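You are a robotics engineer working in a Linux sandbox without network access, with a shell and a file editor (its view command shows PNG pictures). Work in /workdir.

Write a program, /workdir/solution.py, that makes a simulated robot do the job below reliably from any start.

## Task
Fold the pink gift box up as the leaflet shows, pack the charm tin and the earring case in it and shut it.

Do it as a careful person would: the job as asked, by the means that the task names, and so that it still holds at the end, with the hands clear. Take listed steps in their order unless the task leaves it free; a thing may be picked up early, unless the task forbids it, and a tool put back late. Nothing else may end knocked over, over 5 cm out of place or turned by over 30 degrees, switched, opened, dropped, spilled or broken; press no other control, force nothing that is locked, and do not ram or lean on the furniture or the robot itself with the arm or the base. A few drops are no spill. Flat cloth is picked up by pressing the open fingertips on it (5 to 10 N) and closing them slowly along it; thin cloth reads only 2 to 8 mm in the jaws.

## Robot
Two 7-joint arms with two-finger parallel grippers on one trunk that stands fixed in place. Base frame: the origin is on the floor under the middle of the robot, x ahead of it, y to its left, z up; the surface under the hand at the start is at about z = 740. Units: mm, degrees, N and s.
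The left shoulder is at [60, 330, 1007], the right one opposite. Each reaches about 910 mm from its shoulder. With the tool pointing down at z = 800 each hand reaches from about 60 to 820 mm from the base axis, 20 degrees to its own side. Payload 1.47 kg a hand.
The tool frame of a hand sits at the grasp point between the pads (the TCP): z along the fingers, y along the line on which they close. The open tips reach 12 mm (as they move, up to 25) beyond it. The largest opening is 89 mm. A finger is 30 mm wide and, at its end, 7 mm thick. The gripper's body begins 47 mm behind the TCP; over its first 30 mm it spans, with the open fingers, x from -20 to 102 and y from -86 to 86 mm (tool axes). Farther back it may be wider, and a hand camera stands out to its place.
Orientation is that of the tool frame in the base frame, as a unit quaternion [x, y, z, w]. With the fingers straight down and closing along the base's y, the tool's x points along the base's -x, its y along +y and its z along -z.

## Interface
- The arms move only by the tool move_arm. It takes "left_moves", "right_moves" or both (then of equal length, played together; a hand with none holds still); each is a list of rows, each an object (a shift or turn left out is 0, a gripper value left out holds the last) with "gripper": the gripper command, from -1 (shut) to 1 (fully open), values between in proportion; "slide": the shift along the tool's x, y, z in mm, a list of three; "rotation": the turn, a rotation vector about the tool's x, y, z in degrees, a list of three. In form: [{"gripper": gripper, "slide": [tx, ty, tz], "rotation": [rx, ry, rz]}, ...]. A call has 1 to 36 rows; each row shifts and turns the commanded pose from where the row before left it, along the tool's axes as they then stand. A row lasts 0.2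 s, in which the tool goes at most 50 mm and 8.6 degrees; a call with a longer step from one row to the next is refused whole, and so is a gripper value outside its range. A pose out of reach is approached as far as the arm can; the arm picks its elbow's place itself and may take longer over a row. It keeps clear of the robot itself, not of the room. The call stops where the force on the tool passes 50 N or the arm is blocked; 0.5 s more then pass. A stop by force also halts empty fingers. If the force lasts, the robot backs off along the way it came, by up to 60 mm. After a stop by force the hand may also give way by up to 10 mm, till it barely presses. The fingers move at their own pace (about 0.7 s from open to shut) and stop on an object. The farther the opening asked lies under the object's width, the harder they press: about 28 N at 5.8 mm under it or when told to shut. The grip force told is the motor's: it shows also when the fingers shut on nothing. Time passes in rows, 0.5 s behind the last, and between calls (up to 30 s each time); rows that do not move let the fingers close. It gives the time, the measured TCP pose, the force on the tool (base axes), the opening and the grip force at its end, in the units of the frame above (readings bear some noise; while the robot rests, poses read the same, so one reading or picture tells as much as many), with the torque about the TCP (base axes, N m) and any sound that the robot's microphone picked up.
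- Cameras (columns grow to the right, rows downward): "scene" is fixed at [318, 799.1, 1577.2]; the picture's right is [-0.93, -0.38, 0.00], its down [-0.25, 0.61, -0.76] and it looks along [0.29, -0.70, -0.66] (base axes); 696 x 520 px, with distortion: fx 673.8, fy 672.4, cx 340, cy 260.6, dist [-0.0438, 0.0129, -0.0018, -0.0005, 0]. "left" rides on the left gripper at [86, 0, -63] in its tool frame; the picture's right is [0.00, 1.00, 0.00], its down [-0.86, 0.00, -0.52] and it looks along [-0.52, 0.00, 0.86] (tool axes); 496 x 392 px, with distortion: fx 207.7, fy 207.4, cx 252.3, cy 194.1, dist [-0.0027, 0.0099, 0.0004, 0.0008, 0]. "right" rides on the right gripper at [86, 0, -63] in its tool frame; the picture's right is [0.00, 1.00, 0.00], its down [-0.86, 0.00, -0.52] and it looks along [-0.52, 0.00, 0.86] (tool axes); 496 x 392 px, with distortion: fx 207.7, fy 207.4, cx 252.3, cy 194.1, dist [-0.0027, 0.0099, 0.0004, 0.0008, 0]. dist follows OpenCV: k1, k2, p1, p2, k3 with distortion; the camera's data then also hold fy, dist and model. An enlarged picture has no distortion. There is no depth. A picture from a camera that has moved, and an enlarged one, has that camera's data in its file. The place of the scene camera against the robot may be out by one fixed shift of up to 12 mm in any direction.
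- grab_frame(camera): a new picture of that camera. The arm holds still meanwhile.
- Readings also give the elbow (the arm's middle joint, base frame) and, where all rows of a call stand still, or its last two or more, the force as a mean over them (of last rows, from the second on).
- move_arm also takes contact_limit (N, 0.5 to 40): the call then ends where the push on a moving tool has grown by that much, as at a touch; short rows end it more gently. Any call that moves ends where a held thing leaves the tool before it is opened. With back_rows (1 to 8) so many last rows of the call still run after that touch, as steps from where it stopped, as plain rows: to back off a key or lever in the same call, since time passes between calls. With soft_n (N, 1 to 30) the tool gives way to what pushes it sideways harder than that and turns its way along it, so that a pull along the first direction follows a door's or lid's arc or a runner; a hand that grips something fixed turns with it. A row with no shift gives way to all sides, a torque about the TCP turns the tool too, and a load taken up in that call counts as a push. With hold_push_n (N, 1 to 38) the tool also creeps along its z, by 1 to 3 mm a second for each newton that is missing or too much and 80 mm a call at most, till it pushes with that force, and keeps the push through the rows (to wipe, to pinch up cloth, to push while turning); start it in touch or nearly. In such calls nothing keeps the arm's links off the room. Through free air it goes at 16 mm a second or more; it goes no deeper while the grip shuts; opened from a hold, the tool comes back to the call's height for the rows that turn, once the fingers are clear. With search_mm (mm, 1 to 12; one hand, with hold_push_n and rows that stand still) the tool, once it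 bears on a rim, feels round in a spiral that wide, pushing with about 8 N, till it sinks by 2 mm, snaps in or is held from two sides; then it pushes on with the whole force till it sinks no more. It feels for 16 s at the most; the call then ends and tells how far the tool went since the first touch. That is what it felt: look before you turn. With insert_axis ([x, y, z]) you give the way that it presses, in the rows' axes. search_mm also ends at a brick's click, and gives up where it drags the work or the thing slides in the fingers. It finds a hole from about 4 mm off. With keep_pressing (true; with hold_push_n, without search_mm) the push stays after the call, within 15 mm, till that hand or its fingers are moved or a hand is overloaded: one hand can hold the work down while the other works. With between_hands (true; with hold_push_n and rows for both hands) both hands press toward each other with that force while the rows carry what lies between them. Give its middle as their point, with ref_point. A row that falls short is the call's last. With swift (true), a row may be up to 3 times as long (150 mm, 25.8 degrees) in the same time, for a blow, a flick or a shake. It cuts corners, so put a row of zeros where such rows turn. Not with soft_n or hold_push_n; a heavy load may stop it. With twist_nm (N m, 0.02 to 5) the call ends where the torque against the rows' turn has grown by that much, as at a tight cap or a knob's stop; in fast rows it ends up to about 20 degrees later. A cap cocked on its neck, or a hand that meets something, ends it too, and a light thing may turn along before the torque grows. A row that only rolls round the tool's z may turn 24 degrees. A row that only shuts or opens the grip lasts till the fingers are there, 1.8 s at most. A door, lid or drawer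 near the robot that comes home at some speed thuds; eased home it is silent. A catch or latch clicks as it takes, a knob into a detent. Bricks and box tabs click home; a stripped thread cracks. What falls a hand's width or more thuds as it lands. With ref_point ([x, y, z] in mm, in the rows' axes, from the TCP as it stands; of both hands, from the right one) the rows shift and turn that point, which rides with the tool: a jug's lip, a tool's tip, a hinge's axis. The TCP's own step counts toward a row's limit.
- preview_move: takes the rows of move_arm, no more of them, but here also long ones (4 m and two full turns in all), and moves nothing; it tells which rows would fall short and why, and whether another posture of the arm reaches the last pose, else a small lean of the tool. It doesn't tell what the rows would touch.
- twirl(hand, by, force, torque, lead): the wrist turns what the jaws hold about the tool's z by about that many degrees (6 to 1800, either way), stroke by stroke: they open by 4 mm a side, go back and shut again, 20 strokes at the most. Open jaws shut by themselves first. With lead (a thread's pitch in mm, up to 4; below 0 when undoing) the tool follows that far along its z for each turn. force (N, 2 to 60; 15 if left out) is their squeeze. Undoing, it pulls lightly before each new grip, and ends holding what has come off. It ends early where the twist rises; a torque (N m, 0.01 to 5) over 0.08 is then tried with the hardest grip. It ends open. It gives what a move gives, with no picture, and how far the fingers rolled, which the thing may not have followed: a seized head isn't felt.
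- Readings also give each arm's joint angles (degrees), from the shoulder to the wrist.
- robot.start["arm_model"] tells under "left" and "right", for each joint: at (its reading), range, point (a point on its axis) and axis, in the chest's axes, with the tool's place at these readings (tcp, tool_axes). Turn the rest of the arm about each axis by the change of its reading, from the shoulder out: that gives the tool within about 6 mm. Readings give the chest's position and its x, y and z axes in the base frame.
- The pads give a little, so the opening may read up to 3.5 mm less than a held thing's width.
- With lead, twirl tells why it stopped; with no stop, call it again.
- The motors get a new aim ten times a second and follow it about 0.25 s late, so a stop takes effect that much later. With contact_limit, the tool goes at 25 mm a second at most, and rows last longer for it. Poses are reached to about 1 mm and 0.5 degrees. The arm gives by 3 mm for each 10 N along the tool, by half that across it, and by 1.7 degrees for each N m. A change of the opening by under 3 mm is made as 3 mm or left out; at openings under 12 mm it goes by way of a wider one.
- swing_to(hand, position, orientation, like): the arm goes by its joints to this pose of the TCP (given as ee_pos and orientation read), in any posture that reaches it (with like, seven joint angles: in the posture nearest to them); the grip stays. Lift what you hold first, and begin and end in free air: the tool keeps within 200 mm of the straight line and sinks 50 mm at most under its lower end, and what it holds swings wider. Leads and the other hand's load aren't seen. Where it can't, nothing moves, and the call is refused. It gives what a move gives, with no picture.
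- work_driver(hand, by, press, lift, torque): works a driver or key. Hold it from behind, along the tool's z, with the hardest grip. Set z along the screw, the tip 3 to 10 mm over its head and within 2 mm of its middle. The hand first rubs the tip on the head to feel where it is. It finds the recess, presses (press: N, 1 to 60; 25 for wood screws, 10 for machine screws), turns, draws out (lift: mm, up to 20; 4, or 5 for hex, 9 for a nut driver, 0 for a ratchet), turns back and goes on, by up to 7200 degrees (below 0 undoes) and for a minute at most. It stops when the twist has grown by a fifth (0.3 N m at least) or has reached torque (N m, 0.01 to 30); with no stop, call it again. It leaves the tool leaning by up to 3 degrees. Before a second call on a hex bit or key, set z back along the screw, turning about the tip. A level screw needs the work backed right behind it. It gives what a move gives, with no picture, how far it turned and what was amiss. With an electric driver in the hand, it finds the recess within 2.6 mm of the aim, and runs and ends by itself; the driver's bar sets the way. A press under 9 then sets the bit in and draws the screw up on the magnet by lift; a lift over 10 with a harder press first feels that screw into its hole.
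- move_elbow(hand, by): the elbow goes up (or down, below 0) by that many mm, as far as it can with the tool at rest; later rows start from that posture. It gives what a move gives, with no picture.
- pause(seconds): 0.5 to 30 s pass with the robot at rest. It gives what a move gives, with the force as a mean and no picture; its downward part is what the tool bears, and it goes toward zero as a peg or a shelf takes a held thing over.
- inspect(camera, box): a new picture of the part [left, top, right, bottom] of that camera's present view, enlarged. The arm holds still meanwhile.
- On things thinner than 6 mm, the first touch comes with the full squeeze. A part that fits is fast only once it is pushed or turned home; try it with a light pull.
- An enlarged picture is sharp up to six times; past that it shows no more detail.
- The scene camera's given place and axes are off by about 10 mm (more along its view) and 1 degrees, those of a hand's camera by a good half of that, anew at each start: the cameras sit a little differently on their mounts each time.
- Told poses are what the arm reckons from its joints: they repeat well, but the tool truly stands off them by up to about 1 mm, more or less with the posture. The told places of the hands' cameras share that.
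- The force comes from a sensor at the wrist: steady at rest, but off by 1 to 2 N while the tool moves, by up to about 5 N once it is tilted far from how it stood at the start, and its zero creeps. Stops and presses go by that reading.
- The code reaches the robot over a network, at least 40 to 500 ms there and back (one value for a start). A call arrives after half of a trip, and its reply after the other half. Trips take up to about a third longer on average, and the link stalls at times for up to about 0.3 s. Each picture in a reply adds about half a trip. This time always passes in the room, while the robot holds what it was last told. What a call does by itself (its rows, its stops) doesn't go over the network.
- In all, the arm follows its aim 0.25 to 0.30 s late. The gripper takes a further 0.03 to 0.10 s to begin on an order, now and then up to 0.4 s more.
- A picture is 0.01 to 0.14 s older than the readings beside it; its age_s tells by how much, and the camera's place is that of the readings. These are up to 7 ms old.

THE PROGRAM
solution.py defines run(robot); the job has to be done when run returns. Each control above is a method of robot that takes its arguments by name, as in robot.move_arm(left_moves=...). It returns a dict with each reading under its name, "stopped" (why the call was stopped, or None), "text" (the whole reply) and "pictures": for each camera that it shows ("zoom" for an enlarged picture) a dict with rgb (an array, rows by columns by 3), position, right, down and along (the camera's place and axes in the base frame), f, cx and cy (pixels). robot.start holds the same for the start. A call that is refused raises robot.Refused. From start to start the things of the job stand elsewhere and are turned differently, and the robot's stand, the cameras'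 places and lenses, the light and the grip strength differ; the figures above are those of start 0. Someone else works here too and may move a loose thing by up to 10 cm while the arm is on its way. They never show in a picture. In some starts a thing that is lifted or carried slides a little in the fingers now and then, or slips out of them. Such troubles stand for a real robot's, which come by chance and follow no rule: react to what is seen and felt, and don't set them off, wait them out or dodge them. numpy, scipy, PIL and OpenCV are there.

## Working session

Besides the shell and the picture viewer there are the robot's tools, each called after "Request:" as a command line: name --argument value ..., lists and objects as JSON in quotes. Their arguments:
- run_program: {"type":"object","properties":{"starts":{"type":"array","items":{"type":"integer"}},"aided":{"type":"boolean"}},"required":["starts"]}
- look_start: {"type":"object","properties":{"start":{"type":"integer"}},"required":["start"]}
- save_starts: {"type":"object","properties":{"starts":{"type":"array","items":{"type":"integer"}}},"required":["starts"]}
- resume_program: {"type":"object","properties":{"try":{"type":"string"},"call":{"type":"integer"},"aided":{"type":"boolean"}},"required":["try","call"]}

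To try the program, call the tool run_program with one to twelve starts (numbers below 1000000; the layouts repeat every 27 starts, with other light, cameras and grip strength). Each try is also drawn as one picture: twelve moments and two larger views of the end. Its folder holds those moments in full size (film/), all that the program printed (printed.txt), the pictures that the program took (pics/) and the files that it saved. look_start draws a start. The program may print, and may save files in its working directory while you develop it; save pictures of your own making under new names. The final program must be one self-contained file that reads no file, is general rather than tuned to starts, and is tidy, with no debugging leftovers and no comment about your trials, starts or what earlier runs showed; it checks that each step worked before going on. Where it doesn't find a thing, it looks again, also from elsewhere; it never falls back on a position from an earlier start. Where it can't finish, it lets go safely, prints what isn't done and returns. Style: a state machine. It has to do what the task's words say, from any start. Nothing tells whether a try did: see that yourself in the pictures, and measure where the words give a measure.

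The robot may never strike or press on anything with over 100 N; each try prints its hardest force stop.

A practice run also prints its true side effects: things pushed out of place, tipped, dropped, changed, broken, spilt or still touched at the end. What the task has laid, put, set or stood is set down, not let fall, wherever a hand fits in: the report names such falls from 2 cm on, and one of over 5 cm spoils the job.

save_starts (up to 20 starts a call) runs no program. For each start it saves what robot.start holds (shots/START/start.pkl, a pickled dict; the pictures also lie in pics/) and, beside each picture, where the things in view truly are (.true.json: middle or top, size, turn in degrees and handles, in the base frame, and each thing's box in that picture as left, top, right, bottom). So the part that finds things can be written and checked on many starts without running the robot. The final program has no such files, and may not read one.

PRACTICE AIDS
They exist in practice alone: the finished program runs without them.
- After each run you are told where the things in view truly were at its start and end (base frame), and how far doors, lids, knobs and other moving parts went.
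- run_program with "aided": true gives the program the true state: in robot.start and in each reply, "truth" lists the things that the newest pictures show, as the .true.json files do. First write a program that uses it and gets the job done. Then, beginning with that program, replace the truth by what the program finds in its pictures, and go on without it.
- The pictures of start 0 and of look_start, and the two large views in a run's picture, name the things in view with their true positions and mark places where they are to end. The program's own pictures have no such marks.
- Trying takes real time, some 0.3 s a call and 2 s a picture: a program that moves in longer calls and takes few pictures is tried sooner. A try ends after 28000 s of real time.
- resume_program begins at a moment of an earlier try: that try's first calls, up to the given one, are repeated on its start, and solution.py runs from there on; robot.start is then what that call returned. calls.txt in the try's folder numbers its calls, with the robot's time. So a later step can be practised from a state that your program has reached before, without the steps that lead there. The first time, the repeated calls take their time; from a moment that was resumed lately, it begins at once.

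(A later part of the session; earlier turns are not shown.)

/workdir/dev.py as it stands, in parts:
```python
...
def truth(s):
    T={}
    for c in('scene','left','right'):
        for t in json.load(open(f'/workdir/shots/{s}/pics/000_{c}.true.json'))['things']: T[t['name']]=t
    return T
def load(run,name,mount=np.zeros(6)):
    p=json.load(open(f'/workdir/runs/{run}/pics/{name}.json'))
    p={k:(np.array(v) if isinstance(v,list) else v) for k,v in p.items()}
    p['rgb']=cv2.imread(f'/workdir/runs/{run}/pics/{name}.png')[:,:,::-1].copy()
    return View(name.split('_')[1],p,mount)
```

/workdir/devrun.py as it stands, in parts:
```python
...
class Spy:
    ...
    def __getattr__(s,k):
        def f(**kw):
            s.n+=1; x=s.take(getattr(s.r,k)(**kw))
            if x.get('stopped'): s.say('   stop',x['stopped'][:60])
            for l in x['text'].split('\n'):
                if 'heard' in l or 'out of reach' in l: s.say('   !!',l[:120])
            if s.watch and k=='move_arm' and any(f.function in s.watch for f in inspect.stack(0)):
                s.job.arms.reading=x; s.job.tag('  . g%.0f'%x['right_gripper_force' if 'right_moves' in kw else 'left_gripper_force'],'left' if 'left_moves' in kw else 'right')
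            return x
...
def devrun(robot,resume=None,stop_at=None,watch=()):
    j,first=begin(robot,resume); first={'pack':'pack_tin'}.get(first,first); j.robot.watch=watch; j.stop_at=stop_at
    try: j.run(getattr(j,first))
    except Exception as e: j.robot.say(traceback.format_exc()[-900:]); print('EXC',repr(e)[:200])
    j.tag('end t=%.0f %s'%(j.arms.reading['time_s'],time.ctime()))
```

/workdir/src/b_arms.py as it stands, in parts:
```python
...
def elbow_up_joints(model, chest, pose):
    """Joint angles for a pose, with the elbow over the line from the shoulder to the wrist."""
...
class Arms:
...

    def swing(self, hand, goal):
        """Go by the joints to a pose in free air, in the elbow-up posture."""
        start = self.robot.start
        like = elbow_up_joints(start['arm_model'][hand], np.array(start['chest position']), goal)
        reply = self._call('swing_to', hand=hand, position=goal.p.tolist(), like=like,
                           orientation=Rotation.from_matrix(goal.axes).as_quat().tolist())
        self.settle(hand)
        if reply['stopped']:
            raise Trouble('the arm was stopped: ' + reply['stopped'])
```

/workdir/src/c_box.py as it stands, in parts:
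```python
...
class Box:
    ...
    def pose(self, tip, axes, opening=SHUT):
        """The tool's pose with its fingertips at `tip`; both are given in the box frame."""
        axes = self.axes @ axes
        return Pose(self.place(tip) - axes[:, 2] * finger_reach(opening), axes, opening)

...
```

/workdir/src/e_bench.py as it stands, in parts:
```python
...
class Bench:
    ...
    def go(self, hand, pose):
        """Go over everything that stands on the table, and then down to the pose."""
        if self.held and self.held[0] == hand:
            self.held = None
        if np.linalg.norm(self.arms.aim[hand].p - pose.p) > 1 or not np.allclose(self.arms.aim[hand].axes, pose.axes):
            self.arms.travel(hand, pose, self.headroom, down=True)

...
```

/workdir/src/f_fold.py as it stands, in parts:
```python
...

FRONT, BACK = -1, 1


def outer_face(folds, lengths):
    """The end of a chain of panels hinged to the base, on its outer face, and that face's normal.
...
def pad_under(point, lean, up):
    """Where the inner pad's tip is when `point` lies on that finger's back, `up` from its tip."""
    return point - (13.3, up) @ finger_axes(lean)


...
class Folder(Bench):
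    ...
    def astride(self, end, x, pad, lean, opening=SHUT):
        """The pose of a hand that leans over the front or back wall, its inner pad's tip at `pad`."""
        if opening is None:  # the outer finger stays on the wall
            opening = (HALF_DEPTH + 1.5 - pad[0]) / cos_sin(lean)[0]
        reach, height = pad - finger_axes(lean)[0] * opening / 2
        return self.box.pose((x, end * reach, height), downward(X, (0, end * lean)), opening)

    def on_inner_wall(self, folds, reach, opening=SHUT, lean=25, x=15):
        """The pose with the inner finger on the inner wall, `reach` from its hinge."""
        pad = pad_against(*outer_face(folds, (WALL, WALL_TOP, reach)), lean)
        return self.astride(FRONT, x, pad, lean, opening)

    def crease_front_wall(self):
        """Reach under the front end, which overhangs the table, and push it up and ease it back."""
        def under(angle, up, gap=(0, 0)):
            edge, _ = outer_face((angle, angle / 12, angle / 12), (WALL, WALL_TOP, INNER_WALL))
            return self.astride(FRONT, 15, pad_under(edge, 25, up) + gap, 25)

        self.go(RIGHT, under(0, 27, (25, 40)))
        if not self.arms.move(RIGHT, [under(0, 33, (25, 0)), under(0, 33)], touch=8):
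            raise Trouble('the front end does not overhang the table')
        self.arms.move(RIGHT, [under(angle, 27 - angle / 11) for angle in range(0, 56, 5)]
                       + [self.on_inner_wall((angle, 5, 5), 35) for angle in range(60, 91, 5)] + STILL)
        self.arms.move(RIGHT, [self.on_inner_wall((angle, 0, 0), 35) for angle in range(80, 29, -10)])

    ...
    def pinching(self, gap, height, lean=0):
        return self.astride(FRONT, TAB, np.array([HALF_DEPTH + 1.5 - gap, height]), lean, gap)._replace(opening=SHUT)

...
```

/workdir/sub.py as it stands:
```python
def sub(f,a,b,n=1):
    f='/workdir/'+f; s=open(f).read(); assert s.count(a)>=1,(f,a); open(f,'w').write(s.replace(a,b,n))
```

```bash
cd /workdir; ls runs/058_start6 runs/058_start6/pics | head -30; head -c 1500 runs/058_start6/calls.txt; echo; sed -n 130,145p runs/058_start6/calls.txt | cut -c1-300; cat lg; cat sm; ./lg 018 30 200
```

```text
runs/058_start6:
calls.txt
film
film.png
pics
printed.txt
solution.py

runs/058_start6/pics:
000_left.json
000_left.png
000_right.json
000_right.png
000_scene.json
000_scene.png
004_left.json
004_left.png
005_right.json
005_right.png
006_scene.json
006_scene.png
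008_left.json
008_left.png
011_left.json
011_left.png
014_left.json
014_left.png
018_right.json
018_right.png
020_right.json
1 4.0 s swing_to
2 7.6 s swing_to
3 7.9 s grab_frame
4 8.3 s grab_frame
5 8.8 s grab_frame
6 12.2 s move_arm
7 12.5 s grab_frame
8 16.5 s move_arm
9 16.8 s grab_frame
10 23.2 s move_arm
11 23.5 s grab_frame
12 27.4 s move_arm
13 31.1 s move_arm
14 31.3 s grab_frame
15 35.3 s move_arm
16 35.6 s grab_frame
17 42.2 s move_arm
18 42.5 s grab_frame
19 46.5 s move_arm
20 50.5 s move_arm
21 50.8 s grab_frame
22 52.2 s move_arm
23 54.2 s move_arm
24 56.4 s move_arm
25 57.7 s move_arm
26 59.1 s move_arm
27 60.1 s move_arm
28 62.4 s move_arm
29 64.0 s move_arm
30 66.2 s move_arm
31 69.0 s move_arm
32 72.0 s move_arm
33 72.3 s grab_frame
34 73.7 s move_arm
35 75.8 s move_arm
36 77.6 s move_arm
37 78.8 s move_arm
38 80.8 s move_arm
39 81.9 s move_arm
40 84.1 s move_arm
41 85.7 s move_arm
42 88.0 s move_arm
43 90.6 s move_arm
44 94.0 s move_arm
45 97.0 s move_arm
46 97.3 s grab_frame
47 101.1 s move_arm
48 105.3 s move_arm
49 108.9 s move_arm
50 111.0 s move_arm
51 112.4 s move_arm
52 119.4 s move_arm
53 120.9 s move_arm
54 125.3 s move_arm
55 128.9 s move_arm
56 129.2 s grab_frame
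57 133.1 s move_arm
58 136.9 s move_arm
59 140.6 s move_arm
60 142.6 s move_arm
61 144.0 s move_arm
62 146.7 s move_arm
63 148.1 s move_arm
64 152.1 s move_arm
65 156.0 s move_arm
66 156.2 s grab_frame
67 160.4 s move_arm
68 164.2 s move_arm
69 167.8 s move_arm
70 169.9 s move_arm
71 171.7 s move_arm
72 173.2 s move_arm
73 177.2 s move_arm
74 181.2 s move_arm
75 181.6 s grab_frame
76 183.5 s move_arm
77 187.4 s
130 343.6 s move_arm
131 347.7 s move_arm
132 351.7 s move_arm
133 352.0 s grab_frame
134 353.9 s move_arm
135 357.8 s move_arm
136 361.4 s move_arm
137 363.6 s move_arm
138 363.9 s grab_frame
139 368.3 s move_arm
140 371.4 s move_arm
141 375.4 s move_arm
142 378.3 s move_arm
143 380.0 s move_arm
144 382.2 s move_arm
145 384.7 s move_arm
#!/bin/bash
f=logs/$(printf %03d $((10#$1))).txt
sed 's/true \[[^]]*\]//' $f | sed -E 's/ (FW|WT|IW|RS|LS|RFE|LFE|RBE|LBE)=(88|89|90|91)\/(89|90|91)//g; s/array//g; s/\[ +/[/g; s/ +/ /g' | tail -${2:-60} | cut -c1-${3:-200}
#!/bin/bash
# summary of logs
for n in "$@"; do f=logs/$(printf %03d $((10#$n))).txt; echo "--- $n $(head -1 $f)"; grep -E 'TROUBLE|!!|Traceback|Error|end t|stop .*(passed|blocked)' $f | sed 's/true \[[^]]*\]//' | sed -E 's/ (FW|WT|IW|RS|LS|RFE|LFE|RBE|LBE)=(88|89|90|91)\/(89|90|91)//g; s/array//g; s/\[ +/[/g; s/ +/ /g'| cut -c1-210; done
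95 press r[34.2 -0.2 5.9] F[1.6 -2.6 24.7] oF[-0.9 0.2 0.1] w0.0 | -93.0 err[0.2 1.4] 0.1 RS=70/70
96 look 0.90 | -93.0 err[0.1 0.8] 0.3 RS=70/70
101 lift_edge l[-124.3 0.1 51.7] F[-0.7 -0. -0.5] oF[1.9 -2.5 24.8] w0.0 | -93.0 err[0.1 0.8] 0.3 RS=70/70 LS=20/0
103 sweep l[-136.5 0.4 29.7] F[-1.1 -0.2 0.2] oF[1.8 -2.2 25. ] w0.0 | -93.0 err[0.1 0.8] 0.3 RS=70/70 LS=70/0
105 look 0.89 | -93.0 err[0.1 0.7] 0.3 RS=70/70 LS=70/70
105 == fold_sides -> fold_ears | -93.0 err[0.1 0.7] 0.3 RS=70/70 LS=70/70
108 sweep_ear l[-32.6 -49.9 13.5] F[-0.2 -0. -0.2] oF[1.7 -1.7 24. ] w0.0 | -93.0 err[0.1 0.7] 0.3 RS=70/70 LS=63/70 LFE=120/0
111 sweep_ear l[-32.5 50.9 13.5] F[-0.4 0.5 0. ] oF[1.2 -1.5 23.9] w0.0 | -93.0 err[0.1 0.7] 0.3 RS=70/70 LS=58/70 LFE=82/0 LBE=118/0
113 look 0.86 | -93.0 err[-0. 1.1] 0.4 RS=70/70 LS=58/58 LFE=82/79
118 press r[124.4 30.3 189.6] F[0.2 0.7 -0.3] oF[-1.4 -4.5 25.1] w0.0 | -93.0 err[-1.1 2. ] 0.4 RS=70/70 LS=58/58 LFE=82/79
119 look 0.89 | -93.0 err[-0.1 0.3] 0.1 RS=70/70 LS=58/59 LFE=82/81
122 sweep_ear r[31.2 -50.6 13.5] F[0.2 0.4 -0.5] oF[-1.4 -4. 24.3] w0.0 | -93.0 err[-0.1 0.3] 0.1 RS=63/70 RFE=119/0 LS=58/59 LFE=82/81
125 sweep_ear r[31.1 49.9 13.2] F[0.2 0.7 -0.7] oF[-0.6 -3.3 24.4] w0.0 | -93.0 err[-0. -0.7] 0.1 RS=62/70 RFE=79/0 RBE=120/0 LS=58/59 LFE=82/81
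127 look 0.87 | -93.0 err[0.1 0. ] 0.1 RS=62/62 RFE=79/81 LS=58/59 LFE=82/81
130 stand_sides | -92.0 err[-0. 2.] -0.9 RS=71/62 RFE=79/81 LS=71/59 LFE=81/81
133 look 0.96 | -92.0 err[0.3 0.2] -0.6 RS=71/71 RFE=79/81 LS=71/71 LFE=81/82
133 == fold_ears -> roll_front_wall | -92.0 err[0.3 0.2] -0.6 RS=71/71 RFE=79/81 LS=71/71 LFE=81/82
137 press r[124.8 30.4 189.8] F[0.4 0.8 -0.5] oF[-0.9 -3.6 17.5] w0.0 | -92.0 err[0.3 0.2] -0.6 RS=71/71 RFE=79/81 LS=71/71 LFE=81/82
138 look 0.85 | -92.0 err[0.2 0.6] -0.6 RS=71/71 RFE=79/81 LS=71/72 LFE=81/81
139 !! right hand out of reach, approached as far as the arm can: row 15 (row 15: joint 3, 7 at its end (1 is at the shoulder);
139 crease_front_wall TROUBLE a pose is out of reach | -92.0 err[0.2 0.6] -0.6 RS=71/71 RFE=79/81 LS=71/72 LFE=81/81
139 roll_front_wall TROUBLE a pose is out of reach | -92.0 err[0.2 0.6] -0.6 RS=71/71 RFE=79/81 LS=71/72 LFE=81/81
142 stop stopped in row 11 (right hand): the arm was blocked (forearm
142 recover TROUBLE the arm was stopped: stopped in row 11 (right hand): the arm was blocked (forearm on something outside); the commanded pose is now the measured one | -92.0 err[1.2 0.6] -0.6 RS=71/
144 stop stopped in row 3 (right hand): the arm was blocked (forearm 
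144 recover TROUBLE the arm was stopped: stopped in row 3 (right hand): the arm was blocked (forearm on something outside); the commanded pose is now the measured one | -92.0 err[1.2 0.6] -0.6 RS=71/7
146 stop stopped in row 3 (right hand): the arm was blocked (forearm 
146 recover TROUBLE the arm was stopped: stopped in row 3 (right hand): the arm was blocked (forearm on something outside); the commanded pose is now the measured one | -92.0 err[1.2 0.6] -0.6 RS=71/7
148 stop stopped in row 4 (right hand): the arm was blocked (forearm 
148 end t=391 Sun Dec 27 15:00:42 2026 | -92.0 err[1.2 0.6] -0.6 RS=71/71 RFE=79/81 LS=71/72 LFE=81/81
```

```bash
cd /workdir; cat dev.py | head -40; cat > t7.py <<'E'
import glob,pickle
for f in sorted(glob.glob('/workdir/src/[a-z]_*.py')): exec(compile(open(f).read(),f,'exec'))
np.set_printoptions(precision=0,suppress=True,linewidth=200)
S=pickle.load(open('shots/6/start.pkl','rb')); chest=np.array(S['chest position'])
def ik(hand,pose,q0,fix=None):
    model=S['arm_model'][hand]
    at=np.radians(model['at']); points,axes=np.array(model['point'])+chest,np.array(model['axis'])
    def forward(q):
        turn, shift, joints = np.eye(3), np.zeros(3), []
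        for point, axis, change in zip(points, axes, q - at):
            joints.append((turn @ point + shift, turn @ axis))
            own = Rotation.from_rotvec(axis * change).as_matrix()
            shift, turn = shift + turn @ (point - own @ point), turn @ own
        return turn @ (model['tcp'] + chest) + shift, turn @ np.array(model['tool_axes']).T, joints
    q=np.radians(q0)
    for _ in range(200):
        p, tool, joints = forward(q)
        error = np.r_[(pose.p - p) / 300, Rotation.from_matrix(pose.axes @ tool.T).as_rotvec()]
        slope = np.array([np.r_[np.cross(axis, p - point) / 300, axis] for point, axis in joints]).T
        if fix is not None: slope[:,fix]=0
        change = slope.T @ np.linalg.solve(slope @ slope.T + 1e-4 * np.eye(6), error)
        q = q + change / max(1, np.abs(change).max() / 0.2)
    return np.degrees(q),joints[3][0],np.linalg.norm(error)
if __name__=='__main__':
  class R: start=S
  j=Job(R)
  for px in (440,505):
    j.box=Box(px,0,-90)
    def under(angle, up, gap=(0, 0)):
        edge, _ = outer_face((angle, angle / 12, angle / 12), (WALL, WALL_TOP, INNER_WALL))
        return j.astride(FRONT, 15, pad_under(edge, 25, up) + gap, 25)
    u=under(0,27,(25,40))
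    poses=dict(hi=u._replace(p=u.p+Z*80),hover=u,under=under(0,33),w35=j.on_inner_wall((35,4,4),46),w90=j.on_inner_wall((90,4,4),42),t70=j.on_inner_wall((90,70,20),45,58,x=TAB),pinch=j.pinching(10,9))
    for j2 in (-25,-45,-60):
        print(px,j2)
        for n,p in poses.items():
            q,e,err=ik('right',p,[0,j2,70,60,0,40,150],fix=1); print('  ',n,q,e,round(err,3))
E
python t7.py
```

```text
import pickle,json,time,glob
for f in sorted(glob.glob('/workdir/src/[a-d]_*.py')): exec(open(f).read())
np.set_printoptions(precision=2,suppress=True,linewidth=160)
def overlay(v,box,k=2,edges=True):
    im=cv2.resize(v.picture['rgb'],None,fx=k,fy=k,interpolation=cv2.INTER_CUBIC)
    S=lambda p:np.round(((p+0.5)*k-0.5)*16).astype(np.int32)
    for _,pl in box.faces(v.eye).values(): cv2.polylines(im,[S(v.project(pl))],True,(0,0,255),1,cv2.LINE_AA,4)
    if edges:
        e=find_edges(v,box,2)
        for p,f in zip(e.pixel,e.found): cv2.circle(im,tuple(int(x) for x in S(p)),24,(0,200,0) if f else (255,0,0),-1,cv2.LINE_AA,4)
    return im
def sheet(ims,name,cols=3):
    h,w=ims[0].shape[:2]; ims=[cv2.resize(i,(w,h)) for i in ims]+[np.zeros_like(ims[0])]*(-len(ims)%cols)
    cv2.imwrite('/workdir/my/'+name,np.vstack([np.hstack(ims[i:i+cols]) for i in range(0,len(ims),cols)])[:,:,::-1])
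def truth(s):
    T={}
    for c in('scene','left','right'):
        for t in json.load(open(f'/workdir/shots/{s}/pics/000_{c}.true.json'))['things']: T[t['name']]=t
    return T
def load(run,name,mount=np.zeros(6)):
    p=json.load(open(f'/workdir/runs/{run}/pics/{name}.json'))
    p={k:(np.array(v) if isinstance(v,list) else v) for k,v in p.items()}
    p['rgb']=cv2.imread(f'/workdir/runs/{run}/pics/{name}.png')[:,:,::-1].copy()
    return View(name.split('_')[1],p,mount)
440 -25
   hi [131. -25. -58. 153. -62.  53. 209.] [ 159. -375. 1284.] 0.0
   hover [-21. -25.  99. 159.   0.  12. 170.] [ -44. -234. 1269.] 0.0
   under [ 187.  -25. -125.  148.  -89.   41.  229.] [ 205. -270. 1260.] 0.0
   w35 [146. -25. -82. 150. -74.  49. 211.] [ 187. -353. 1275.] 0.0
   w90 [138. -25. -84. 142. -70.  48. 195.] [ 184. -370. 1275.] 0.0
   t70 [ 147.  -25. -103.  143.  -81.   40.  199.] [ 201. -360. 1268.] 0.0
   pinch [-78. -25. 122. 136.  37.  36. 105.] [  72. -175. 1261.] 0.0
440 -45
   hi [  2. -45.  78. 156.  35.  35. 139.] [-141. -287. 1222.] 0.0
   hover [-15. -45. 104. 155.  55.  22. 130.] [-135. -223. 1205.] 0.0
   under [-35. -45. 122. 150.  68.  13. 118.] [ -99. -162. 1194.] 0.0
   w35 [-16. -45.  93. 153.  50.  27. 125.] [-126. -221. 1212.] 0.0
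   w90 [-32. -45.  90. 145.  49.  31. 111.] [ -87. -175. 1214.] 0.0
   t70 [-47. -45. 104. 145.  65.  23.  96.] [ -52. -138. 1205.] 0.0
   pinch [-64. -45. 106. 133.  60.  51.  90.] [   9. -113. 1204.] 0.0
440 -60
   hi [ -2. -60.  82. 154.  53.  45. 126.] [-188. -270. 1160.] 0.0
   hover [-12. -60. 102. 153.  71.  35. 120.] [-183. -227. 1144.] 0.0
   under [-26. -60. 115. 148.  82.  28. 110.] [-157. -171. 1134.] 0.0
   w35 [-16. -60.  93. 151.  66.  39. 114.] [-171. -209. 1151.] 0.0
   w90 [-33. -60.  89. 143.  65.  42. 101.] [-124. -148. 1154.] 0.0
   t70 [-43. -60.  99. 143.  78.  36.  89.] [ -93. -116. 1146.] 0.0
   pinch [-60. -60.  99. 132.  72.  64.  85.] [ -24.  -81. 1147.] 0.0
505 -25
   hi [133. -25. -70. 148. -67.  51. 202.] [ 169. -376. 1280.] 0.0
   hover [ 164.  -25. -106.  147.  -83.   44.  216.] [ 205. -320. 1267.] 0.0
   under [ 189.  -25. -136.  142.  -90.   35.  222.] [ 211. -270. 1257.] 0.0
   w35 [149. -25. -94. 144. -76.  46. 204.] [ 196. -351. 1271.] 0.0
   w90 [ 148.  -25. -100.  134.  -70.   45.  187.] [ 199. -357. 1269.] 0.0
   t70 [ 159.  -25. -120.  134.  -78.   35.  190.] [ 214. -341. 1261.] 0.0
   pinch [ 179.  -25. -143.  126.  -26.   36.  145.] [ 222. -301. 1255.] 0.0
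505 -45
   hi [-15. -45.  84. 151.  43.  32. 124.] [-123. -227. 1218.] 0.0
   hover [-32. -45. 109. 150.  61.  20. 115.] [-100. -172. 1202.] 0.0
   under [-51. -45. 126. 144.  72.  11. 103.] [ -49. -124. 1192.] 0.0
   w35 [-33. -45.  99. 147.  55.  25. 111.] [ -89. -170. 1208.] 0.0
   w90 [-49. -45.  97. 136.  53.  30. 102.] [ -39. -136. 1209.] 0.0
   t70 [-63. -45. 110. 136.  65.  22.  89.] [   5. -111. 1201.] 0.0
   pinch [-80. -45. 114. 123.  56.  52.  89.] [  70. -103. 1199.] 0.0
505 -60
   hi [-17. -60.  85. 149.  60.  43. 112.] [-165. -205. 1157.] 0.0
   hover [-27. -60. 104. 148.  76.  33. 107.] [-149. -167. 1142.] 0.0
   under [-41. -60. 116. 142.  86.  26.  97.] [-110. -121. 1133.] 0.0
   w35 [-32. -60.  96. 145.  70.  38. 102.] [-131. -151. 1149.] 0.0
   w90 [-48. -60.  93. 135.  68.  43.  93.] [ -71. -105. 1151.] 0.0
   t70 [-58. -60. 103. 134.  79.  36.  83.] [ -33.  -83. 1143.] 0.0
   pinch [-74. -60. 103. 121.  69.  65.  83.] [  39.  -66. 1143.] 0.0
```

```bash
cd /workdir; mkdir -p jl; python - <<'E'
from sub import sub
sub('devrun.py',"""            if x.get('stopped'): s.say""","""            if 'left_joint angles' in x and k not in('grab_frame',):
                fn=[f.function for f in inspect.stack(0) if f.filename.endswith(('f_fold.py','g_carry.py','h_job.py','e_bench.py'))]
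                with open(s.logname.replace('logs','jl'),'a') as f:
                    for h in HANDS:
                        if k=='move_arm' and h+'_moves' not in kw or kw.get('hand',h)!=h: continue
                        print(s.n,h[0],*['%.0f'%v for v in x[h+'_joint angles']],'|',*['%.0f'%v for v in x[h+'_elbow']],'|','<'.join(fn[:3]),file=f)
            if x.get('stopped'): s.say""")
sub('src/b_arms.py','''    def swing(self, hand, goal):
        """Go by the joints to a pose in free air, in the elbow-up posture."""
        start = self.robot.start
        like = elbow_up_joints(start['arm_model'][hand], np.array(start['chest position']), goal)
''','''    def swing(self, hand, goal, like=None):
        """Go by the joints to a pose in free air, in the elbow-up posture unless `like` gives another."""
        start = self.robot.start
        like = like or elbow_up_joints(start['arm_model'][hand], np.array(start['chest position']), goal)
''')
sub('src/f_fold.py','''        self.go(RIGHT, under(0, 27, (25, 40)))
''','''        self.arms.swing(RIGHT, under(0, 27, (25, 170)), ELBOW_BACK)
        self.go(RIGHT, under(0, 27, (25, 40)))
''')
sub('src/f_fold.py','''FRONT, BACK = -1, 1
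''','''FRONT, BACK = -1, 1
ELBOW_BACK = [0, -45, 78, 153, 38, 35, 135]  # keeps the right wrist off its limit close to the trunk
''')
E
cat > solution.py <<'E'
exec(open('/workdir/devrun.py').read())
def run(robot): devrun(robot,resume='018_133',stop_at='turn_box')
E
```

```text
(no output)
```

Request:
resume_program --try "runs/058_start6" --call 133 --aided true

```text
start 6: the program ran to its end; ended at 524 s after 66 calls; force stops 0; side effects: set box lid is still touched; picture: runs/059_start6/film.png
truly, at the start (base frame, mm): pink gift box middle [555.0, 91.0, 741.0], turned -121.0 degrees; charm tin middle [622.0, 329.0, 748.0], turned 15.0 degrees; pink gift box inside top [557.0, 90.0, 743.0], turned -121.0 degrees; earring case middle [485.0, -234.0, 748.0], turned -120.0 degrees; pink gift box left front ear middle [531.0, 230.0, 741.0], turned to -0.0 degrees (shut 90.0, open 0.0); pink gift box inner wall middle [427.0, 168.0, 741.0], turned to -0.0 degrees (shut 90.0, open 0.0); pink gift box wall top middle [451.0, 153.0, 741.0], turned to -0.0 degrees (shut 90.0, open 0.0); pink gift box front wall middle [476.0, 138.0, 741.0], turned to -0.0 degrees (shut 90.0, open 0.0); pink gift box left side middle [610.0, 183.0, 741.0], turned to -0.0 degrees (shut 90.0, open 0.0); pink gift box right front ear middle [421.0, 47.0, 741.0], turned to -0.0 degrees (shut 90.0, open 0.0); pink gift box right side middle [500.0, -1.0, 741.0], turned to -0.0 degrees (shut 90.0, open 0.0); pink gift box right back ear middle [579.0, -48.0, 741.0], turned to 0.0 degrees (shut 90.0, open 0.0); pink gift box left back ear middle [689.0, 136.0, 741.0], turned to 0.0 degrees (shut 90.0, open 0.0); pink gift box right lid wing middle [663.0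, -85.0, 741.0], turned to 0.0 degrees (shut 90.0, open 0.0); pink gift box back wall middle [634.0, 44.0, 741.0], turned to -0.0 degrees (shut 90.0, open 0.0)
truly, at the end (base frame, mm): pink gift box middle [491.0, 3.0, 742.0], turned -92.0 degrees; charm tin middle [626.0, 366.0, 748.0], turned 15.0 degrees; pink gift box inside top [493.0, 3.0, 743.0], turned -92.0 degrees; earring case middle [506.0, -337.0, 748.0], turned -120.0 degrees; pink gift box right lid wing middle [670.0, -80.0, 760.0], turned to 93.5 degrees (shut 90.0, open 0.0); pink gift box lid middle [670.0, -4.0, 741.0], turned to 0.1 degrees (shut 90.0, open 0.0); pink gift box lid flap middle [752.0, -7.0, 741.0], turned to 0.2 degrees (shut 90.0, open 0.0); pink gift box back wall middle [583.0, 0.0, 741.0], turned to -0.1 degrees (shut 90.0, open 0.0); pink gift box left lid wing middle [676.0, 72.0, 760.0], turned to 95.0 degrees (shut 90.0, open 0.0); pink gift box right back ear middle [552.0, -52.0, 767.0], turned to 90.9 degrees (shut 90.0, open 0.0); pink gift box left back ear middle [556.0, 54.0, 767.0], turned to 91.1 degrees (shut 90.0, open 0.0); pink gift box right side middle [488.0, -79.0, 767.0], turned to 89.2 degrees (shut 90.0, open 0.0); pink gift box left side middle [494.0, 85.0, 767.0], turned to 89.2 degrees (shut 90.0, open 0.0); pink gift box inner wall middle [431.0, 6.0, 767.0], turned to 89.2 degrees (shut 90.0, open 0.0); pink gift box wall top middle [427.0, 6.0, 793.0], turned to 90.0 degrees (shut 90.0, open 0.0); pink gift box front wall middle [424.0, 6.0, 767.0], turned to 89.4 degrees (shut 90.0, open 0.0)
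truly, parts that move: pink gift box left front ear turns from 90 (shut) to 0 (open) degrees: -0 at the start, -2 to 154.4 on the way, 89.6 at the end; pink gift box inner wall turns from 90 (shut) to 0 (open) degrees: -0 at the start, -0 to 110.2 on the way, 89.2 at the end; pink gift box wall top turns from 90 (shut) to 0 (open) degrees: -0 at the start, -0 to 91.1 on the way, 90 at the end; pink gift box front wall turns from 90 (shut) to 0 (open) degrees: -0 at the start, -0 to 90.2 on the way, 89.4 at the end; pink gift box left side turns from 90 (shut) to 0 (open) degrees: -0 at the start, -0 to 135.6 on the way, 89.2 at the end; pink gift box right front ear turns from 90 (shut) to 0 (open) degrees: -0 at the start, -2.1 to 151.2 on the way, 89.6 at the end; pink gift box right side turns from 90 (shut) to 0 (open) degrees: -0 at the start, -0 to 135.6 on the way, 89.2 at the end; pink gift box right back ear turns from 90 (shut) to 0 (open) degrees: 0 at the start, -2.1 to 172 on the way, 90.9 at the end
log 028
```

```bash
cd /workdir; cut -c1-130 jl/028.txt; ./sm 28
```

```text
134 r -86 10 115 129 -26 42 46 | 109 -357 1299 | go<hold<roll_front_wall
135 l 10 19 18 120 13 37 104 | 198 290 1268 | go<press<hold
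136 l 11 27 17 120 12 28 103 | 230 281 1246 | press<hold<roll_front_wall
137 l 11 27 17 121 12 27 102 | 231 281 1246 | press<hold<roll_front_wall
139 r -7 -46 73 148 33 42 133 | -133 -255 1221 | crease_front_wall<roll_front_wall<run
140 r -33 -38 110 150 43 16 133 | -77 -182 1226 | go<crease_front_wall<roll_front_wall
141 r -55 -39 129 146 49 6 126 | -29 -135 1213 | crease_front_wall<roll_front_wall<run
142 r -50 -34 101 139 33 23 120 | -11 -164 1244 | crease_front_wall<roll_front_wall<run
143 r -38 -37 106 148 40 18 128 | -56 -175 1233 | crease_front_wall<roll_front_wall<run
144 l 13 44 26 78 -12 72 37 | 284 254 1187 | go<bear_on_back_ears<roll_front_wall
145 l 14 48 25 80 -13 66 37 | 296 249 1169 | bear_on_back_ears<roll_front_wall<run
146 r -44 -32 95 145 32 20 119 | -18 -182 1253 | roll_inner_wall<roll_front_wall<run
147 r -67 -32 116 140 36 12 114 | 37 -151 1244 | roll_inner_wall<roll_front_wall<run
148 r -87 -30 126 128 36 36 106 | 95 -157 1247 | roll_inner_wall<roll_front_wall<run
149 l 14 48 25 80 -13 66 36 | 297 249 1168 | roll_inner_wall<roll_front_wall<run
149 r -92 -31 129 125 38 41 104 | 107 -152 1241 | roll_inner_wall<roll_front_wall<run
150 r -90 -30 128 126 38 40 104 | 102 -154 1243 | roll_inner_wall<roll_front_wall<run
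151 r -90 -30 128 126 38 40 104 | 101 -154 1244 | roll_inner_wall<roll_front_wall<run
152 l 14 43 26 78 -11 72 36 | 283 253 1188 | press_tabs_home<roll_front_wall<run
153 l -11 13 40 133 22 36 8 | 168 316 1284 | go<press_tabs_home<roll_front_wall
154 l -11 13 40 134 22 35 8 | 168 316 1284 | press_tabs_home<roll_front_wall<run
155 l -11 13 40 134 22 35 7 | 169 317 1284 | press_tabs_home<roll_front_wall<run
156 l -11 13 40 134 22 34 7 | 169 317 1284 | press_tabs_home<roll_front_wall<run
157 l -11 13 40 134 22 34 7 | 169 317 1284 | press_tabs_home<roll_front_wall<run
158 l -11 13 40 134 23 34 6 | 169 317 1284 | press_tabs_home<roll_front_wall<run
159 l -11 13 40 134 23 34 6 | 169 317 1284 | press_tabs_home<roll_front_wall<run
160 l -11 13 40 135 23 33 6 | 169 317 1284 | press_tabs_home<roll_front_wall<run
161 r -90 -30 128 127 38 40 104 | 101 -154 1243 | press_tabs_home<roll_front_wall<run
162 r -90 -30 128 127 38 40 104 | 101 -154 1243 | press_tabs_home<roll_front_wall<run
163 l -11 12 40 133 22 36 8 | 167 316 1284 | press_tabs_home<roll_front_wall<run
164 l -12 -6 38 131 -6 38 31 | 76 300 1303 | go<roll_front_wall<run
165 r -79 14 109 128 -32 44 50 | 119 -371 1296 | go<look<roll_front_wall
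167 r -30 27 60 104 -40 51 46 | 218 -369 1256 | go<hold<hold_flat
168 l 5 51 26 70 -7 57 112 | 315 286 1154 | go<press<hold
169 l 4 56 26 72 -9 51 112 | 327 286 1130 | press<hold<hold_flat
170 l 4 56 26 73 -9 49 112 | 327 286 1132 | press<hold<hold_flat
171 l 4 56 26 74 -9 48 112 | 326 287 1133 | press<hold<hold_flat
173 r -13 57 47 76 -42 64 41 | 327 -351 1137 | go<lift_edge<fold_up
174 r -12 59 45 77 -43 62 42 | 331 -350 1128 | lift_edge<fold_up<fold_wings
175 r -12 59 45 77 -44 61 42 | 333 -350 1125 | lift_edge<fold_up<fold_wings
176 r -8 58 45 73 -42 66 42 | 330 -333 1131 | lift_edge<fold_up<fold_wings
177 r -11 57 47 74 -42 67 42 | 328 -341 1137 | lift_edge<fold_up<fold_wings
178 r 5 60 32 65 -31 63 130 | 332 -278 1116 | sweep<fold_up<fold_wings
179 r 5 60 31 65 -31 63 130 | 332 -278 1116 | sweep<fold_up<fold_wings
180 r -2 52 32 75 -29 60 126 | 320 -311 1151 | sweep<fold_up<fold_wings
181 r -27 26 57 102 -39 51 46 | 219 -362 1257 | go<look<fold_up
183 l -14 20 41 104 -28 46 40 | 202 331 1268 | go<hold<hold_flat
184 r -3 52 37 74 -18 55 122 | 317 -314 1155 | go<press<hold
185 r -3 57 36 75 -21 50 122 | 331 -313 1129 | press<hold<hold_flat
186 r -3 57 36 77 -21 47 122 | 330 -315 1130 | press<hold<hold_flat
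187 r -3 57 35 78 -21 46 122 | 330 -316 1132 | press<hold<hold_flat
188 r -4 57 35 78 -21 46 122 | 329 -316 1133 | press<hold<hold_flat
190 l -4 55 34 72 -31 62 31 | 325 318 1141 | go<lift_edge<fold_up
191 l -3 56 33 73 -32 60 31 | 330 317 1132 | lift_edge<fold_up<fold_wings
192 l -3 57 32 73 -32 59 31 | 331 317 1130 | lift_edge<fold_up<fold_wings
193 l -0 56 32 69 -30 64 32 | 328 303 1134 | lift_edge<fold_up<fold_wings
194 l -1 54 33 70 -29 64 31 | 324 307 1143 | lift_edge<fold_up<fold_wings
195 l 14 58 17 63 -16 61 119 | 323 248 1119 | sweep<fold_up<fold_wings
196 l 14 58 17 63 -16 61 119 | 324 248 1118 | sweep<fold_up<fold_wings
197 l 7 52 19 71 -17 60 116 | 317 280 1149 | sweep<fold_up<fold_wings
198 l -10 19 36 104 -25 46 38 | 200 325 1270 | go<look<fold_up
--- 28 0 /workdir/runs/059_start6 Sun Dec 27 15:36:19 2026
161 !! heard: click, click
199 end t=523 Sun Dec 27 15:42:37 2026 | -92.0 err[-1.3 0.1] -0.4 RW=94/79 LW=95/90 LBE=91/92
```

```bash
cd /workdir; cat > t8.py <<'E'
exec(open('dev.py').read())
for s in range(27):
    T=truth(s); b=T['pink gift box']; t=T.get('charm tin'); c=T.get('earring case')
    d=lambda it,h:np.linalg.norm(np.array(it['centre'][:2])-SHOULDER[h][:2]) if it else 0
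    print(s,b['centre'][:2],b['yaw'],'tin',t and t['centre'][:2],'%.0f'%d(t,'left'),'case',c and c['centre'][:2],c and c['yaw'],'%.0f'%d(c,'right'),[ (k,v.get('centre')) for k,v in T.items() if not k.startswith(('pink','charm','earring'))])
E
python t8.py | cut -c1-220; ./lg 24 14 220
```

```text
0 [689.0, 12.0] 39.0 tin [753.0, 349.0] 693 case [634.0, -217.0] 26.0 585 []
1 [537.0, -32.0] -117.0 tin [664.0, 202.0] 617 case [655.0, -305.0] -122.0 596 [('capsule sign', [690.0, 610.0, 788.0]), ('sign rest', [690.0, 610.0, 751.0])]
2 [580.0, -91.0] -76.0 tin [467.0, 352.0] 408 case [590.0, -328.0] -106.0 530 []
3 [506.0, 16.0] -86.0 tin [467.0, 224.0] 421 case [488.0, -201.0] -133.0 447 []
4 [585.0, -58.0] -126.0 tin [488.0, 204.0] 446 case [591.0, -318.0] -138.0 531 []
5 [500.0, -112.0] -72.0 tin [533.0, 123.0] 516 case [409.0, -348.0] 99.0 349 []
6 [555.0, 91.0] -121.0 tin [622.0, 329.0] 562 case [485.0, -234.0] -120.0 436 []
7 [647.0, -49.0] 37.0 tin [617.0, 275.0] 560 case [487.0, -289.0] 48.0 429 []
8 [541.0, 51.0] -48.0 tin [441.0, 264.0] 387 case [473.0, -269.0] 0.0 417 []
9 [551.0, 3.0] 29.0 tin [619.0, 283.0] 561 case [666.0, -266.0] 0.0 609 []
10 [503.0, 11.0] -97.0 tin [488.0, 207.0] 445 case [537.0, -240.0] 128.0 485 []
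11 [554.0, 40.0] -73.0 tin [560.0, 310.0] 500 case [579.0, -214.0] -45.0 532 []
12 [576.0, -115.0] -87.0 tin [709.0, 208.0] 660 case [617.0, -404.0] -59.0 562 [('capsule sign', [690.0, 610.0, 788.0]), ('sign rest', [690.0, 610.0, 751.0])]
13 [460.0, -52.0] -76.0 tin [513.0, 204.0] 470 case [527.0, -331.0] 77.0 467 []
14 [548.0, 218.0] -151.0 tin [729.0, 436.0] 677 case [643.0, -162.0] 108.0 607 []
15 [503.0, 45.0] -117.0 tin [514.0, 266.0] 458 case [449.0, -184.0] -95.0 415 []
16 [497.0, 69.0] 81.0 tin [507.0, 309.0] 447 case [503.0, -259.0] -161.0 449 []
17 [583.0, -24.0] 101.0 tin [611.0, 208.0] 564 case [658.0, -305.0] -153.0 599 []
18 [541.0, 60.0] -72.0 tin [542.0, 332.0] 482 case [461.0, -260.0] -145.0 407 []
19 [508.0, -231.0] 101.0 tin [513.0, 83.0] 516 case [510.0, -455.0] 105.0 467 []
20 [524.0, -97.0] -127.0 tin [531.0, 212.0] 486 case [513.0, -324.0] 32.0 453 []
21 [529.0, 27.0] -97.0 tin [531.0, 275.0] 474 case [484.0, -339.0] -147.0 424 []
22 [579.0, 7.0] -118.0 tin [659.0, 333.0] 599 case [596.0, -252.0] 14.0 542 []
23 [552.0, 80.0] -93.0 tin [572.0, 283.0] 514 case [591.0, -127.0] -31.0 568 []
24 [496.0, 67.0] -100.0 tin [588.0, 272.0] 531 case [495.0, -144.0] -12.0 473 []
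25 [568.0, -69.0] -83.0 tin [517.0, 131.0] 498 case [722.0, -265.0] -59.0 665 []
26 [551.0, 48.0] -75.0 tin [589.0, 274.0] 532 case [536.0, -209.0] -8.0 491 []
277 !! left hand out of reach, approached as far as the arm can: row 11 (row 11: the arm is stretched; short by 14.0 mm and 1.0
277 take TROUBLE a pose is out of reach | 0.0 err[-0.8 -1.3] 0.1 BW=33/31 LID=2/5 F=61/56 RW=93/93 LW=92/88
277 pack_tin TROUBLE a pose is out of reach | 0.0 err[-0.8 -1.3] 0.1 BW=33/31 LID=2/5 F=61/56 RW=93/93 LW=92/88
280 look 0.91 | 0.0 err[-0.2 -2.4] 0.2 BW=33/32 LID=2/4 F=61/57 RW=93/93 LW=92/84
280 recover | 0.0 err[-0.2 -2.4] 0.2 BW=33/32 LID=2/4 F=61/57 RW=93/93 LW=92/84
281 !! left hand out of reach, approached as far as the arm can: row 11 (row 11: joint 1 at its end (1 is at the shoulder); sho
281 take TROUBLE a pose is out of reach | 0.0 err[-0.2 -2.4] 0.2 BW=33/32 LID=2/4 F=61/57 RW=93/93 LW=92/84
281 pack_tin TROUBLE a pose is out of reach | 0.0 err[-0.2 -2.4] 0.2 BW=33/32 LID=2/4 F=61/57 RW=93/93 LW=92/84
284 look 0.91 | 0.0 err[-0.4 -1.5] 0.2 BW=33/32 LID=2/3 F=61/59 RW=93/93 LW=92/86
284 recover | 0.0 err[-0.4 -1.5] 0.2 BW=33/32 LID=2/3 F=61/59 RW=93/93 LW=92/86
285 !! left hand out of reach, approached as far as the arm can: row 11 (row 11: the arm is stretched; short by 14.0 mm and 1.0
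285 take TROUBLE a pose is out of reach | 0.0 err[-0.4 -1.5] 0.2 BW=33/32 LID=2/3 F=61/59 RW=93/93 LW=92/86
285 pack_tin TROUBLE a pose is out of reach | 0.0 err[-0.4 -1.5] 0.2 BW=33/32 LID=2/3 F=61/59 RW=93/93 LW=92/86
286 end t=783 Sun Dec 27 15:11:52 2026 | 0.0 err[-0.4 -1.5] 0.2 BW=33/32 LID=2/3 F=61/59 RW=93/93 LW=92/86
```

```bash
cd /workdir; for n in 18 19 20 21 22 23 24 25 26 27; do head -1 logs/0$n.txt | cut -c1-40; done; for n in 19 20 21 22 23 25 26 27; do echo "-- $n"; ./lg $n 400 190 | awk '/== roll_front_wall/{f=1} f{print} /== fold_wings/{f=0}' | grep -vE '^[0-9]+ (press|look)' | sed -E 's/ (RBE|LBE|RFE|LFE)=[^ ]*//g'; done
```

```text
0 /workdir/runs/058_start6 Sun Dec 27 14
0 /workdir/runs/058_start5 Sun Dec 27 14
0 /workdir/runs/058_start9 Sun Dec 27 14
0 /workdir/runs/058_start1 Sun Dec 27 14
0 /workdir/runs/058_start2 Sun Dec 27 14
0 /workdir/runs/058_start3 Sun Dec 27 14
0 /workdir/runs/058_start0 Sun Dec 27 14
0 /workdir/runs/058_start8 Sun Dec 27 14
0 /workdir/runs/058_start7 Sun Dec 27 14
0 /workdir/runs/058_start4 Sun Dec 27 14
-- 19
151 == roll_front_wall -> fold_wings | -90.0 err[0.2 -1. ] 0.2
162 lift_edge r[115. 194.9 44.1] F[-0.2 -0.5 -0.4] oF[-0.5 -2.9 23.3] w0.0 | -90.0 err[1.3 -1. ] 0.4 RW=18/0
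165 sweep r[112.9 195. 30.5] F[-0.2 -0.3 -0.2] oF[-1. -2.9 23.4] w0.0 | -90.0 err[1.3 -1. ] 0.4 RW=93/0
185 lift_edge TROUBLE a panel's edge would not lift | -90.0 err[0.2 -0.4] 0.5 RS=89/88 RW=93/89
185 fold_wings TROUBLE a panel's edge would not lift | -90.0 err[0.2 -0.4] 0.5 RS=89/88 RW=93/89
191 recover | -90.0 err[0.1 -1.8] 0.0 RW=93/92 LS=89/88 LW=1/6
202 lift_edge l[-115.1 194.1 44.8] F[-0.4 0.2 0.3] oF[-1.4 -1.2 23.1] w0.0 | -90.0 err[1.3 -0.9] -0.1 RS=89/88 RW=93/91 LS=89/88 LW=18/5
205 sweep l[-112.9 194.6 30.6] F[-0.5 -0. 0. ] oF[-1.1 -1.2 22.9] w0.0 | -91.0 err[1.3 -0.9] 0.9 RS=89/88 RW=93/91 LS=89/88 LW=93/5
207 == fold_wings -> turn_box | -91.0 err[1.3 -0.6] 0.7 RS=89/88 RW=93/90 LS=89/80 LW=93/106
-- 20
181 == roll_front_wall -> fold_wings | -86.0 err[-0.7 -1.1] 0.2 WT=94/90 IW=86/89 RS=91/87
192 lift_edge r[114.6 193.9 44.9] F[-0.4 -0.5 0.2] oF[-2.5 -1.8 23. ] w0.0 | -86.0 err[-0.4 -1.8] 0.3 WT=94/90 IW=86/89 RS=91/87 RW=19/0
195 sweep r[112.2 194.2 31.3] F[-0.4 -0.2 0.1] oF[-2.4 -1.4 22.4] w0.0 | -86.0 err[-0.4 -1.8] 0.3 WT=94/90 IW=86/89 RS=91/87 RW=92/0
208 lift_edge l[-115.4 193.9 45.4] F[0.1 0.1 0.1] oF[-0.9 -1.6 24.3] w0.0 | -86.0 err[-0.4 -1.4] 0.4 WT=94/90 IW=86/89 RW=92/77 LW=18/0
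211 sweep l[-113.3 194. 30.2] F[-0.5 0.1 -0.2] oF[-0.4 -1.2 23.9] w0.0 | -86.0 err[0.6 -1.5] 0.4 WT=94/90 IW=86/89 RW=92/77 LW=92/0
213 == fold_wings -> turn_box | -86.0 err[0.3 -0.8] -0.1 WT=94/90 IW=86/89 RW=92/78 LW=92/105
-- 21
179 == roll_front_wall -> fold_wings | -92.0 err[1. -0.8] -0.1
191 lift_edge r[113.4 193.7 45.8] F[-0.6 0.4 0.7] oF[0.4 -3. 23.8] w0.0 | -92.0 err[1.2 -0.3] -0.1 RW=18/0
194 sweep r[111.5 194.1 32.2] F[-0.3 0.3 0.8] oF[0.5 -3.1 23.3] w0.0 | -92.0 err[1.2 -0.3] -0.1 RW=93/0
208 lift_edge l[-115.6 192.7 42.3] F[0.3 -0.5 -0.2] oF[-0.4 0.6 26.5] w0.0 | -92.0 err[-0.7 1.1] -0.2 RS=89/88 RW=93/90 LS=89/88 LW=15/0
211 sweep l[-113.1 193.9 28.3] F[0.6 -0.3 -0.2] oF[-0.4 0.6 26.3] w0.0 | -92.0 err[-0.7 1.1] -0.2 RS=89/88 RW=93/90 LS=89/88 LW=95/0
213 == fold_wings -> turn_box | -92.0 err[0.7 0.8] -0.2 RW=93/91 LS=89/88 LW=95/90
-- 22
156 == roll_front_wall -> fold_wings | -89.0 err[0.8 -1.3] 0.0
171 lift_edge r[114.3 193. 45.7] F[-0.6 0.4 -0.4] oF[-0. -1.3 23.1] w0.0 | -89.0 err[1.8 -1.5] -0.0 RW=17/0
174 sweep r[112.5 193.3 31.3] F[-0.5 0.4 -0.8] oF[0.1 -1.2 22.6] w0.0 | -89.0 err[1.8 -1.5] -0.0 RW=92/0
188 lift_edge l[-115.6 193. 45.4] F[-0.3 -0.3 0. ] oF[-0.6 1.4 23.2] w0.0 | -89.0 err[0.1 -2.6] -0.0 RW=92/89 LW=18/0
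191 sweep l[-113.3 193.8 30.9] F[-0.1 -0.5 -0.4] oF[-0.4 0.9 23.4] w0.0 | -89.0 err[0.1 -2.6] -0.0 RW=92/89 LW=92/0
193 == fold_wings -> turn_box | -89.0 err[-0.2 -2.6] -0.2 RW=92/89 LW=92/90
-- 23
153 == roll_front_wall -> fold_wings | -90.0 err[-0.5 -0.3] -0.1
164 lift_edge r[114.9 195.1 45.5] F[-0.5 -0.3 0.1] oF[0.4 -2.6 23.2] w0.0 | -90.0 err[0.3 -1.1] -0.1 RW=19/0
167 sweep r[112.1 194.8 30.4] F[-0.3 -0.1 -0.4] oF[0.3 -2.6 23.1] w0.0 | -90.0 err[0.3 -1.1] -0.1 RW=92/0
181 lift_edge l[-115.5 195. 46.3] F[-0.2 -0.6 -0.2] oF[-0. -3.5 23.7] w0.0 | -90.0 err[-0.6 -1.1] 0.2 RW=92/89 LW=18/0
184 sweep l[-113.5 195.3 31.4] F[0.1 -0.7 -0.2] oF[0.2 -3.3 23.9] w0.0 | -90.0 err[-0.6 -2.1] 0.2 RW=92/89 LW=92/0
186 == fold_wings -> turn_box | -90.0 err[-0. -1.9] 0.2 RW=92/88 LW=92/105
-- 25
164 == roll_front_wall -> fold_wings | -87.0 err[1.8 -0.3] -0.1
182 lift_edge TROUBLE a panel's edge would not lift | -87.0 err[1.6 -1.5] -0.0
182 fold_wings TROUBLE a panel's edge would not lift | -87.0 err[1.6 -1.5] -0.0
188 recover | -86.0 err[0.3 0.1] -0.6 LW=0/4
203 lift_edge r[115.5 194.7 45.4] F[0.3 0.2 0.1] oF[-0.4 -3.7 24.3] w0.0 | -86.0 err[1.3 -1.5] -0.5 RW=17/-0 LW=0/4
206 sweep r[112.7 194.1 30.8] F[0.5 0.5 0. ] oF[-0.3 -3.2 23.9] w0.0 | -86.0 err[1.3 -1.5] -0.5 RW=91/-0 LW=0/4
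219 lift_edge l[-115.7 194.1 44.2] F[0.2 0.4 -0.5] oF[1. -2.4 23.8] w0.0 | -86.0 err[-0.2 -0.2] -0.3 RS=89/88 RW=91/89 LW=18/3
222 sweep l[-113.3 193.9 29.9] F[0.3 0.3 -0.2] oF[0.8 -1.9 23.4] w0.0 | -86.0 err[-0.2 -0.2] -0.3 RS=89/88 RW=91/89 LW=92/3
224 == fold_wings -> turn_box | -86.0 err[0.2 0.4] -0.5 RS=89/88 RW=91/88 LW=92/90
-- 26
202 == roll_front_wall -> fold_wings | -87.0 err[-0.3 -0.8] -0.2
214 lift_edge r[114.9 194.1 45.1] F[0.5 0.2 -0.1] oF[-1.5 -2.1 23.1] w0.0 | -87.0 err[-0.3 -0.9] -0.2 RW=19/0
217 sweep r[112.4 194.3 30.7] F[0.2 0.3 0.3] oF[-1.5 -2.1 23. ] w0.0 | -87.0 err[-0.3 -0.9] -0.2 RW=92/0
231 lift_edge l[-114.7 193.5 45.7] F[-0. -0.7 0.1] oF[0.4 0.6 25.2] w0.0 | -87.0 err[-1. -0.6] 0.1 RW=92/78 LW=18/0
234 sweep l[-112.9 194.1 31.6] F[-0. -0.4 0. ] oF[0.5 0.7 24.7] w0.0 | -87.0 err[-1. -0.6] 0.1 RW=92/78 LW=92/0
236 == fold_wings -> turn_box | -87.0 err[-1.1 -0.7] -0.2 RW=92/79 LW=92/90
-- 27
159 == roll_front_wall -> fold_wings | -93.0 err[0.8 -0.7] 0.1 LS=91/93
172 lift_edge r[115.1 194.6 46. ] F[-0.2 -0.2 -0.3] oF[-0.1 -1.7 25.2] w0.0 | -93.0 err[1.1 -1. ] 0.4 RW=18/0 LS=91/92
175 sweep r[112.2 194.3 32. ] F[-0.3 -0.3 0. ] oF[-0.4 -1.8 25.3] w0.0 | -93.0 err[1.1 -1. ] 0.4 RW=92/0 LS=91/92
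189 lift_edge l[-115.1 193.1 43.4] F[-0.1 -0.6 0.2] oF[-1.4 0. 24. ] w0.0 | -92.0 err[0.3 -1.7] -0.3 RW=92/89 LS=91/92 LW=16/0
190 stop stopped in row 15 (left hand): the force on the tool passed 
190 sweep TROUBLE the arm was stopped: stopped in row 15 (left hand): the force on the tool passed its limit at 50 N (the readings are from after the stop); the commanded pose is now the mea
190 fold_wings TROUBLE the arm was stopped: stopped in row 15 (left hand): the force on the tool passed its limit at 50 N (the readings are from after the stop); the commanded pose is now th
196 recover | -92.0 err[0.6 -2.2] -0.0 RS=91/92 RW=92/93 LW=16/21
209 lift_edge l[-115.3 193.9 44.7] F[0.2 -0.1 0.1] oF[0.4 -1.8 25.4] w0.0 | -93.0 err[0.8 -3.6] 0.7 RW=92/92 LW=31/18
212 sweep l[-112.5 193.6 30.8] F[0.2 -0.3 -0.1] oF[0.7 -1.6 25.2] w0.0 | -93.0 err[0.8 -3.6] 0.7 RW=92/92 LW=92/18
214 == fold_wings -> turn_box | -93.0 err[0.9 -2.4] 0.2 RW=92/91 LW=92/90
```

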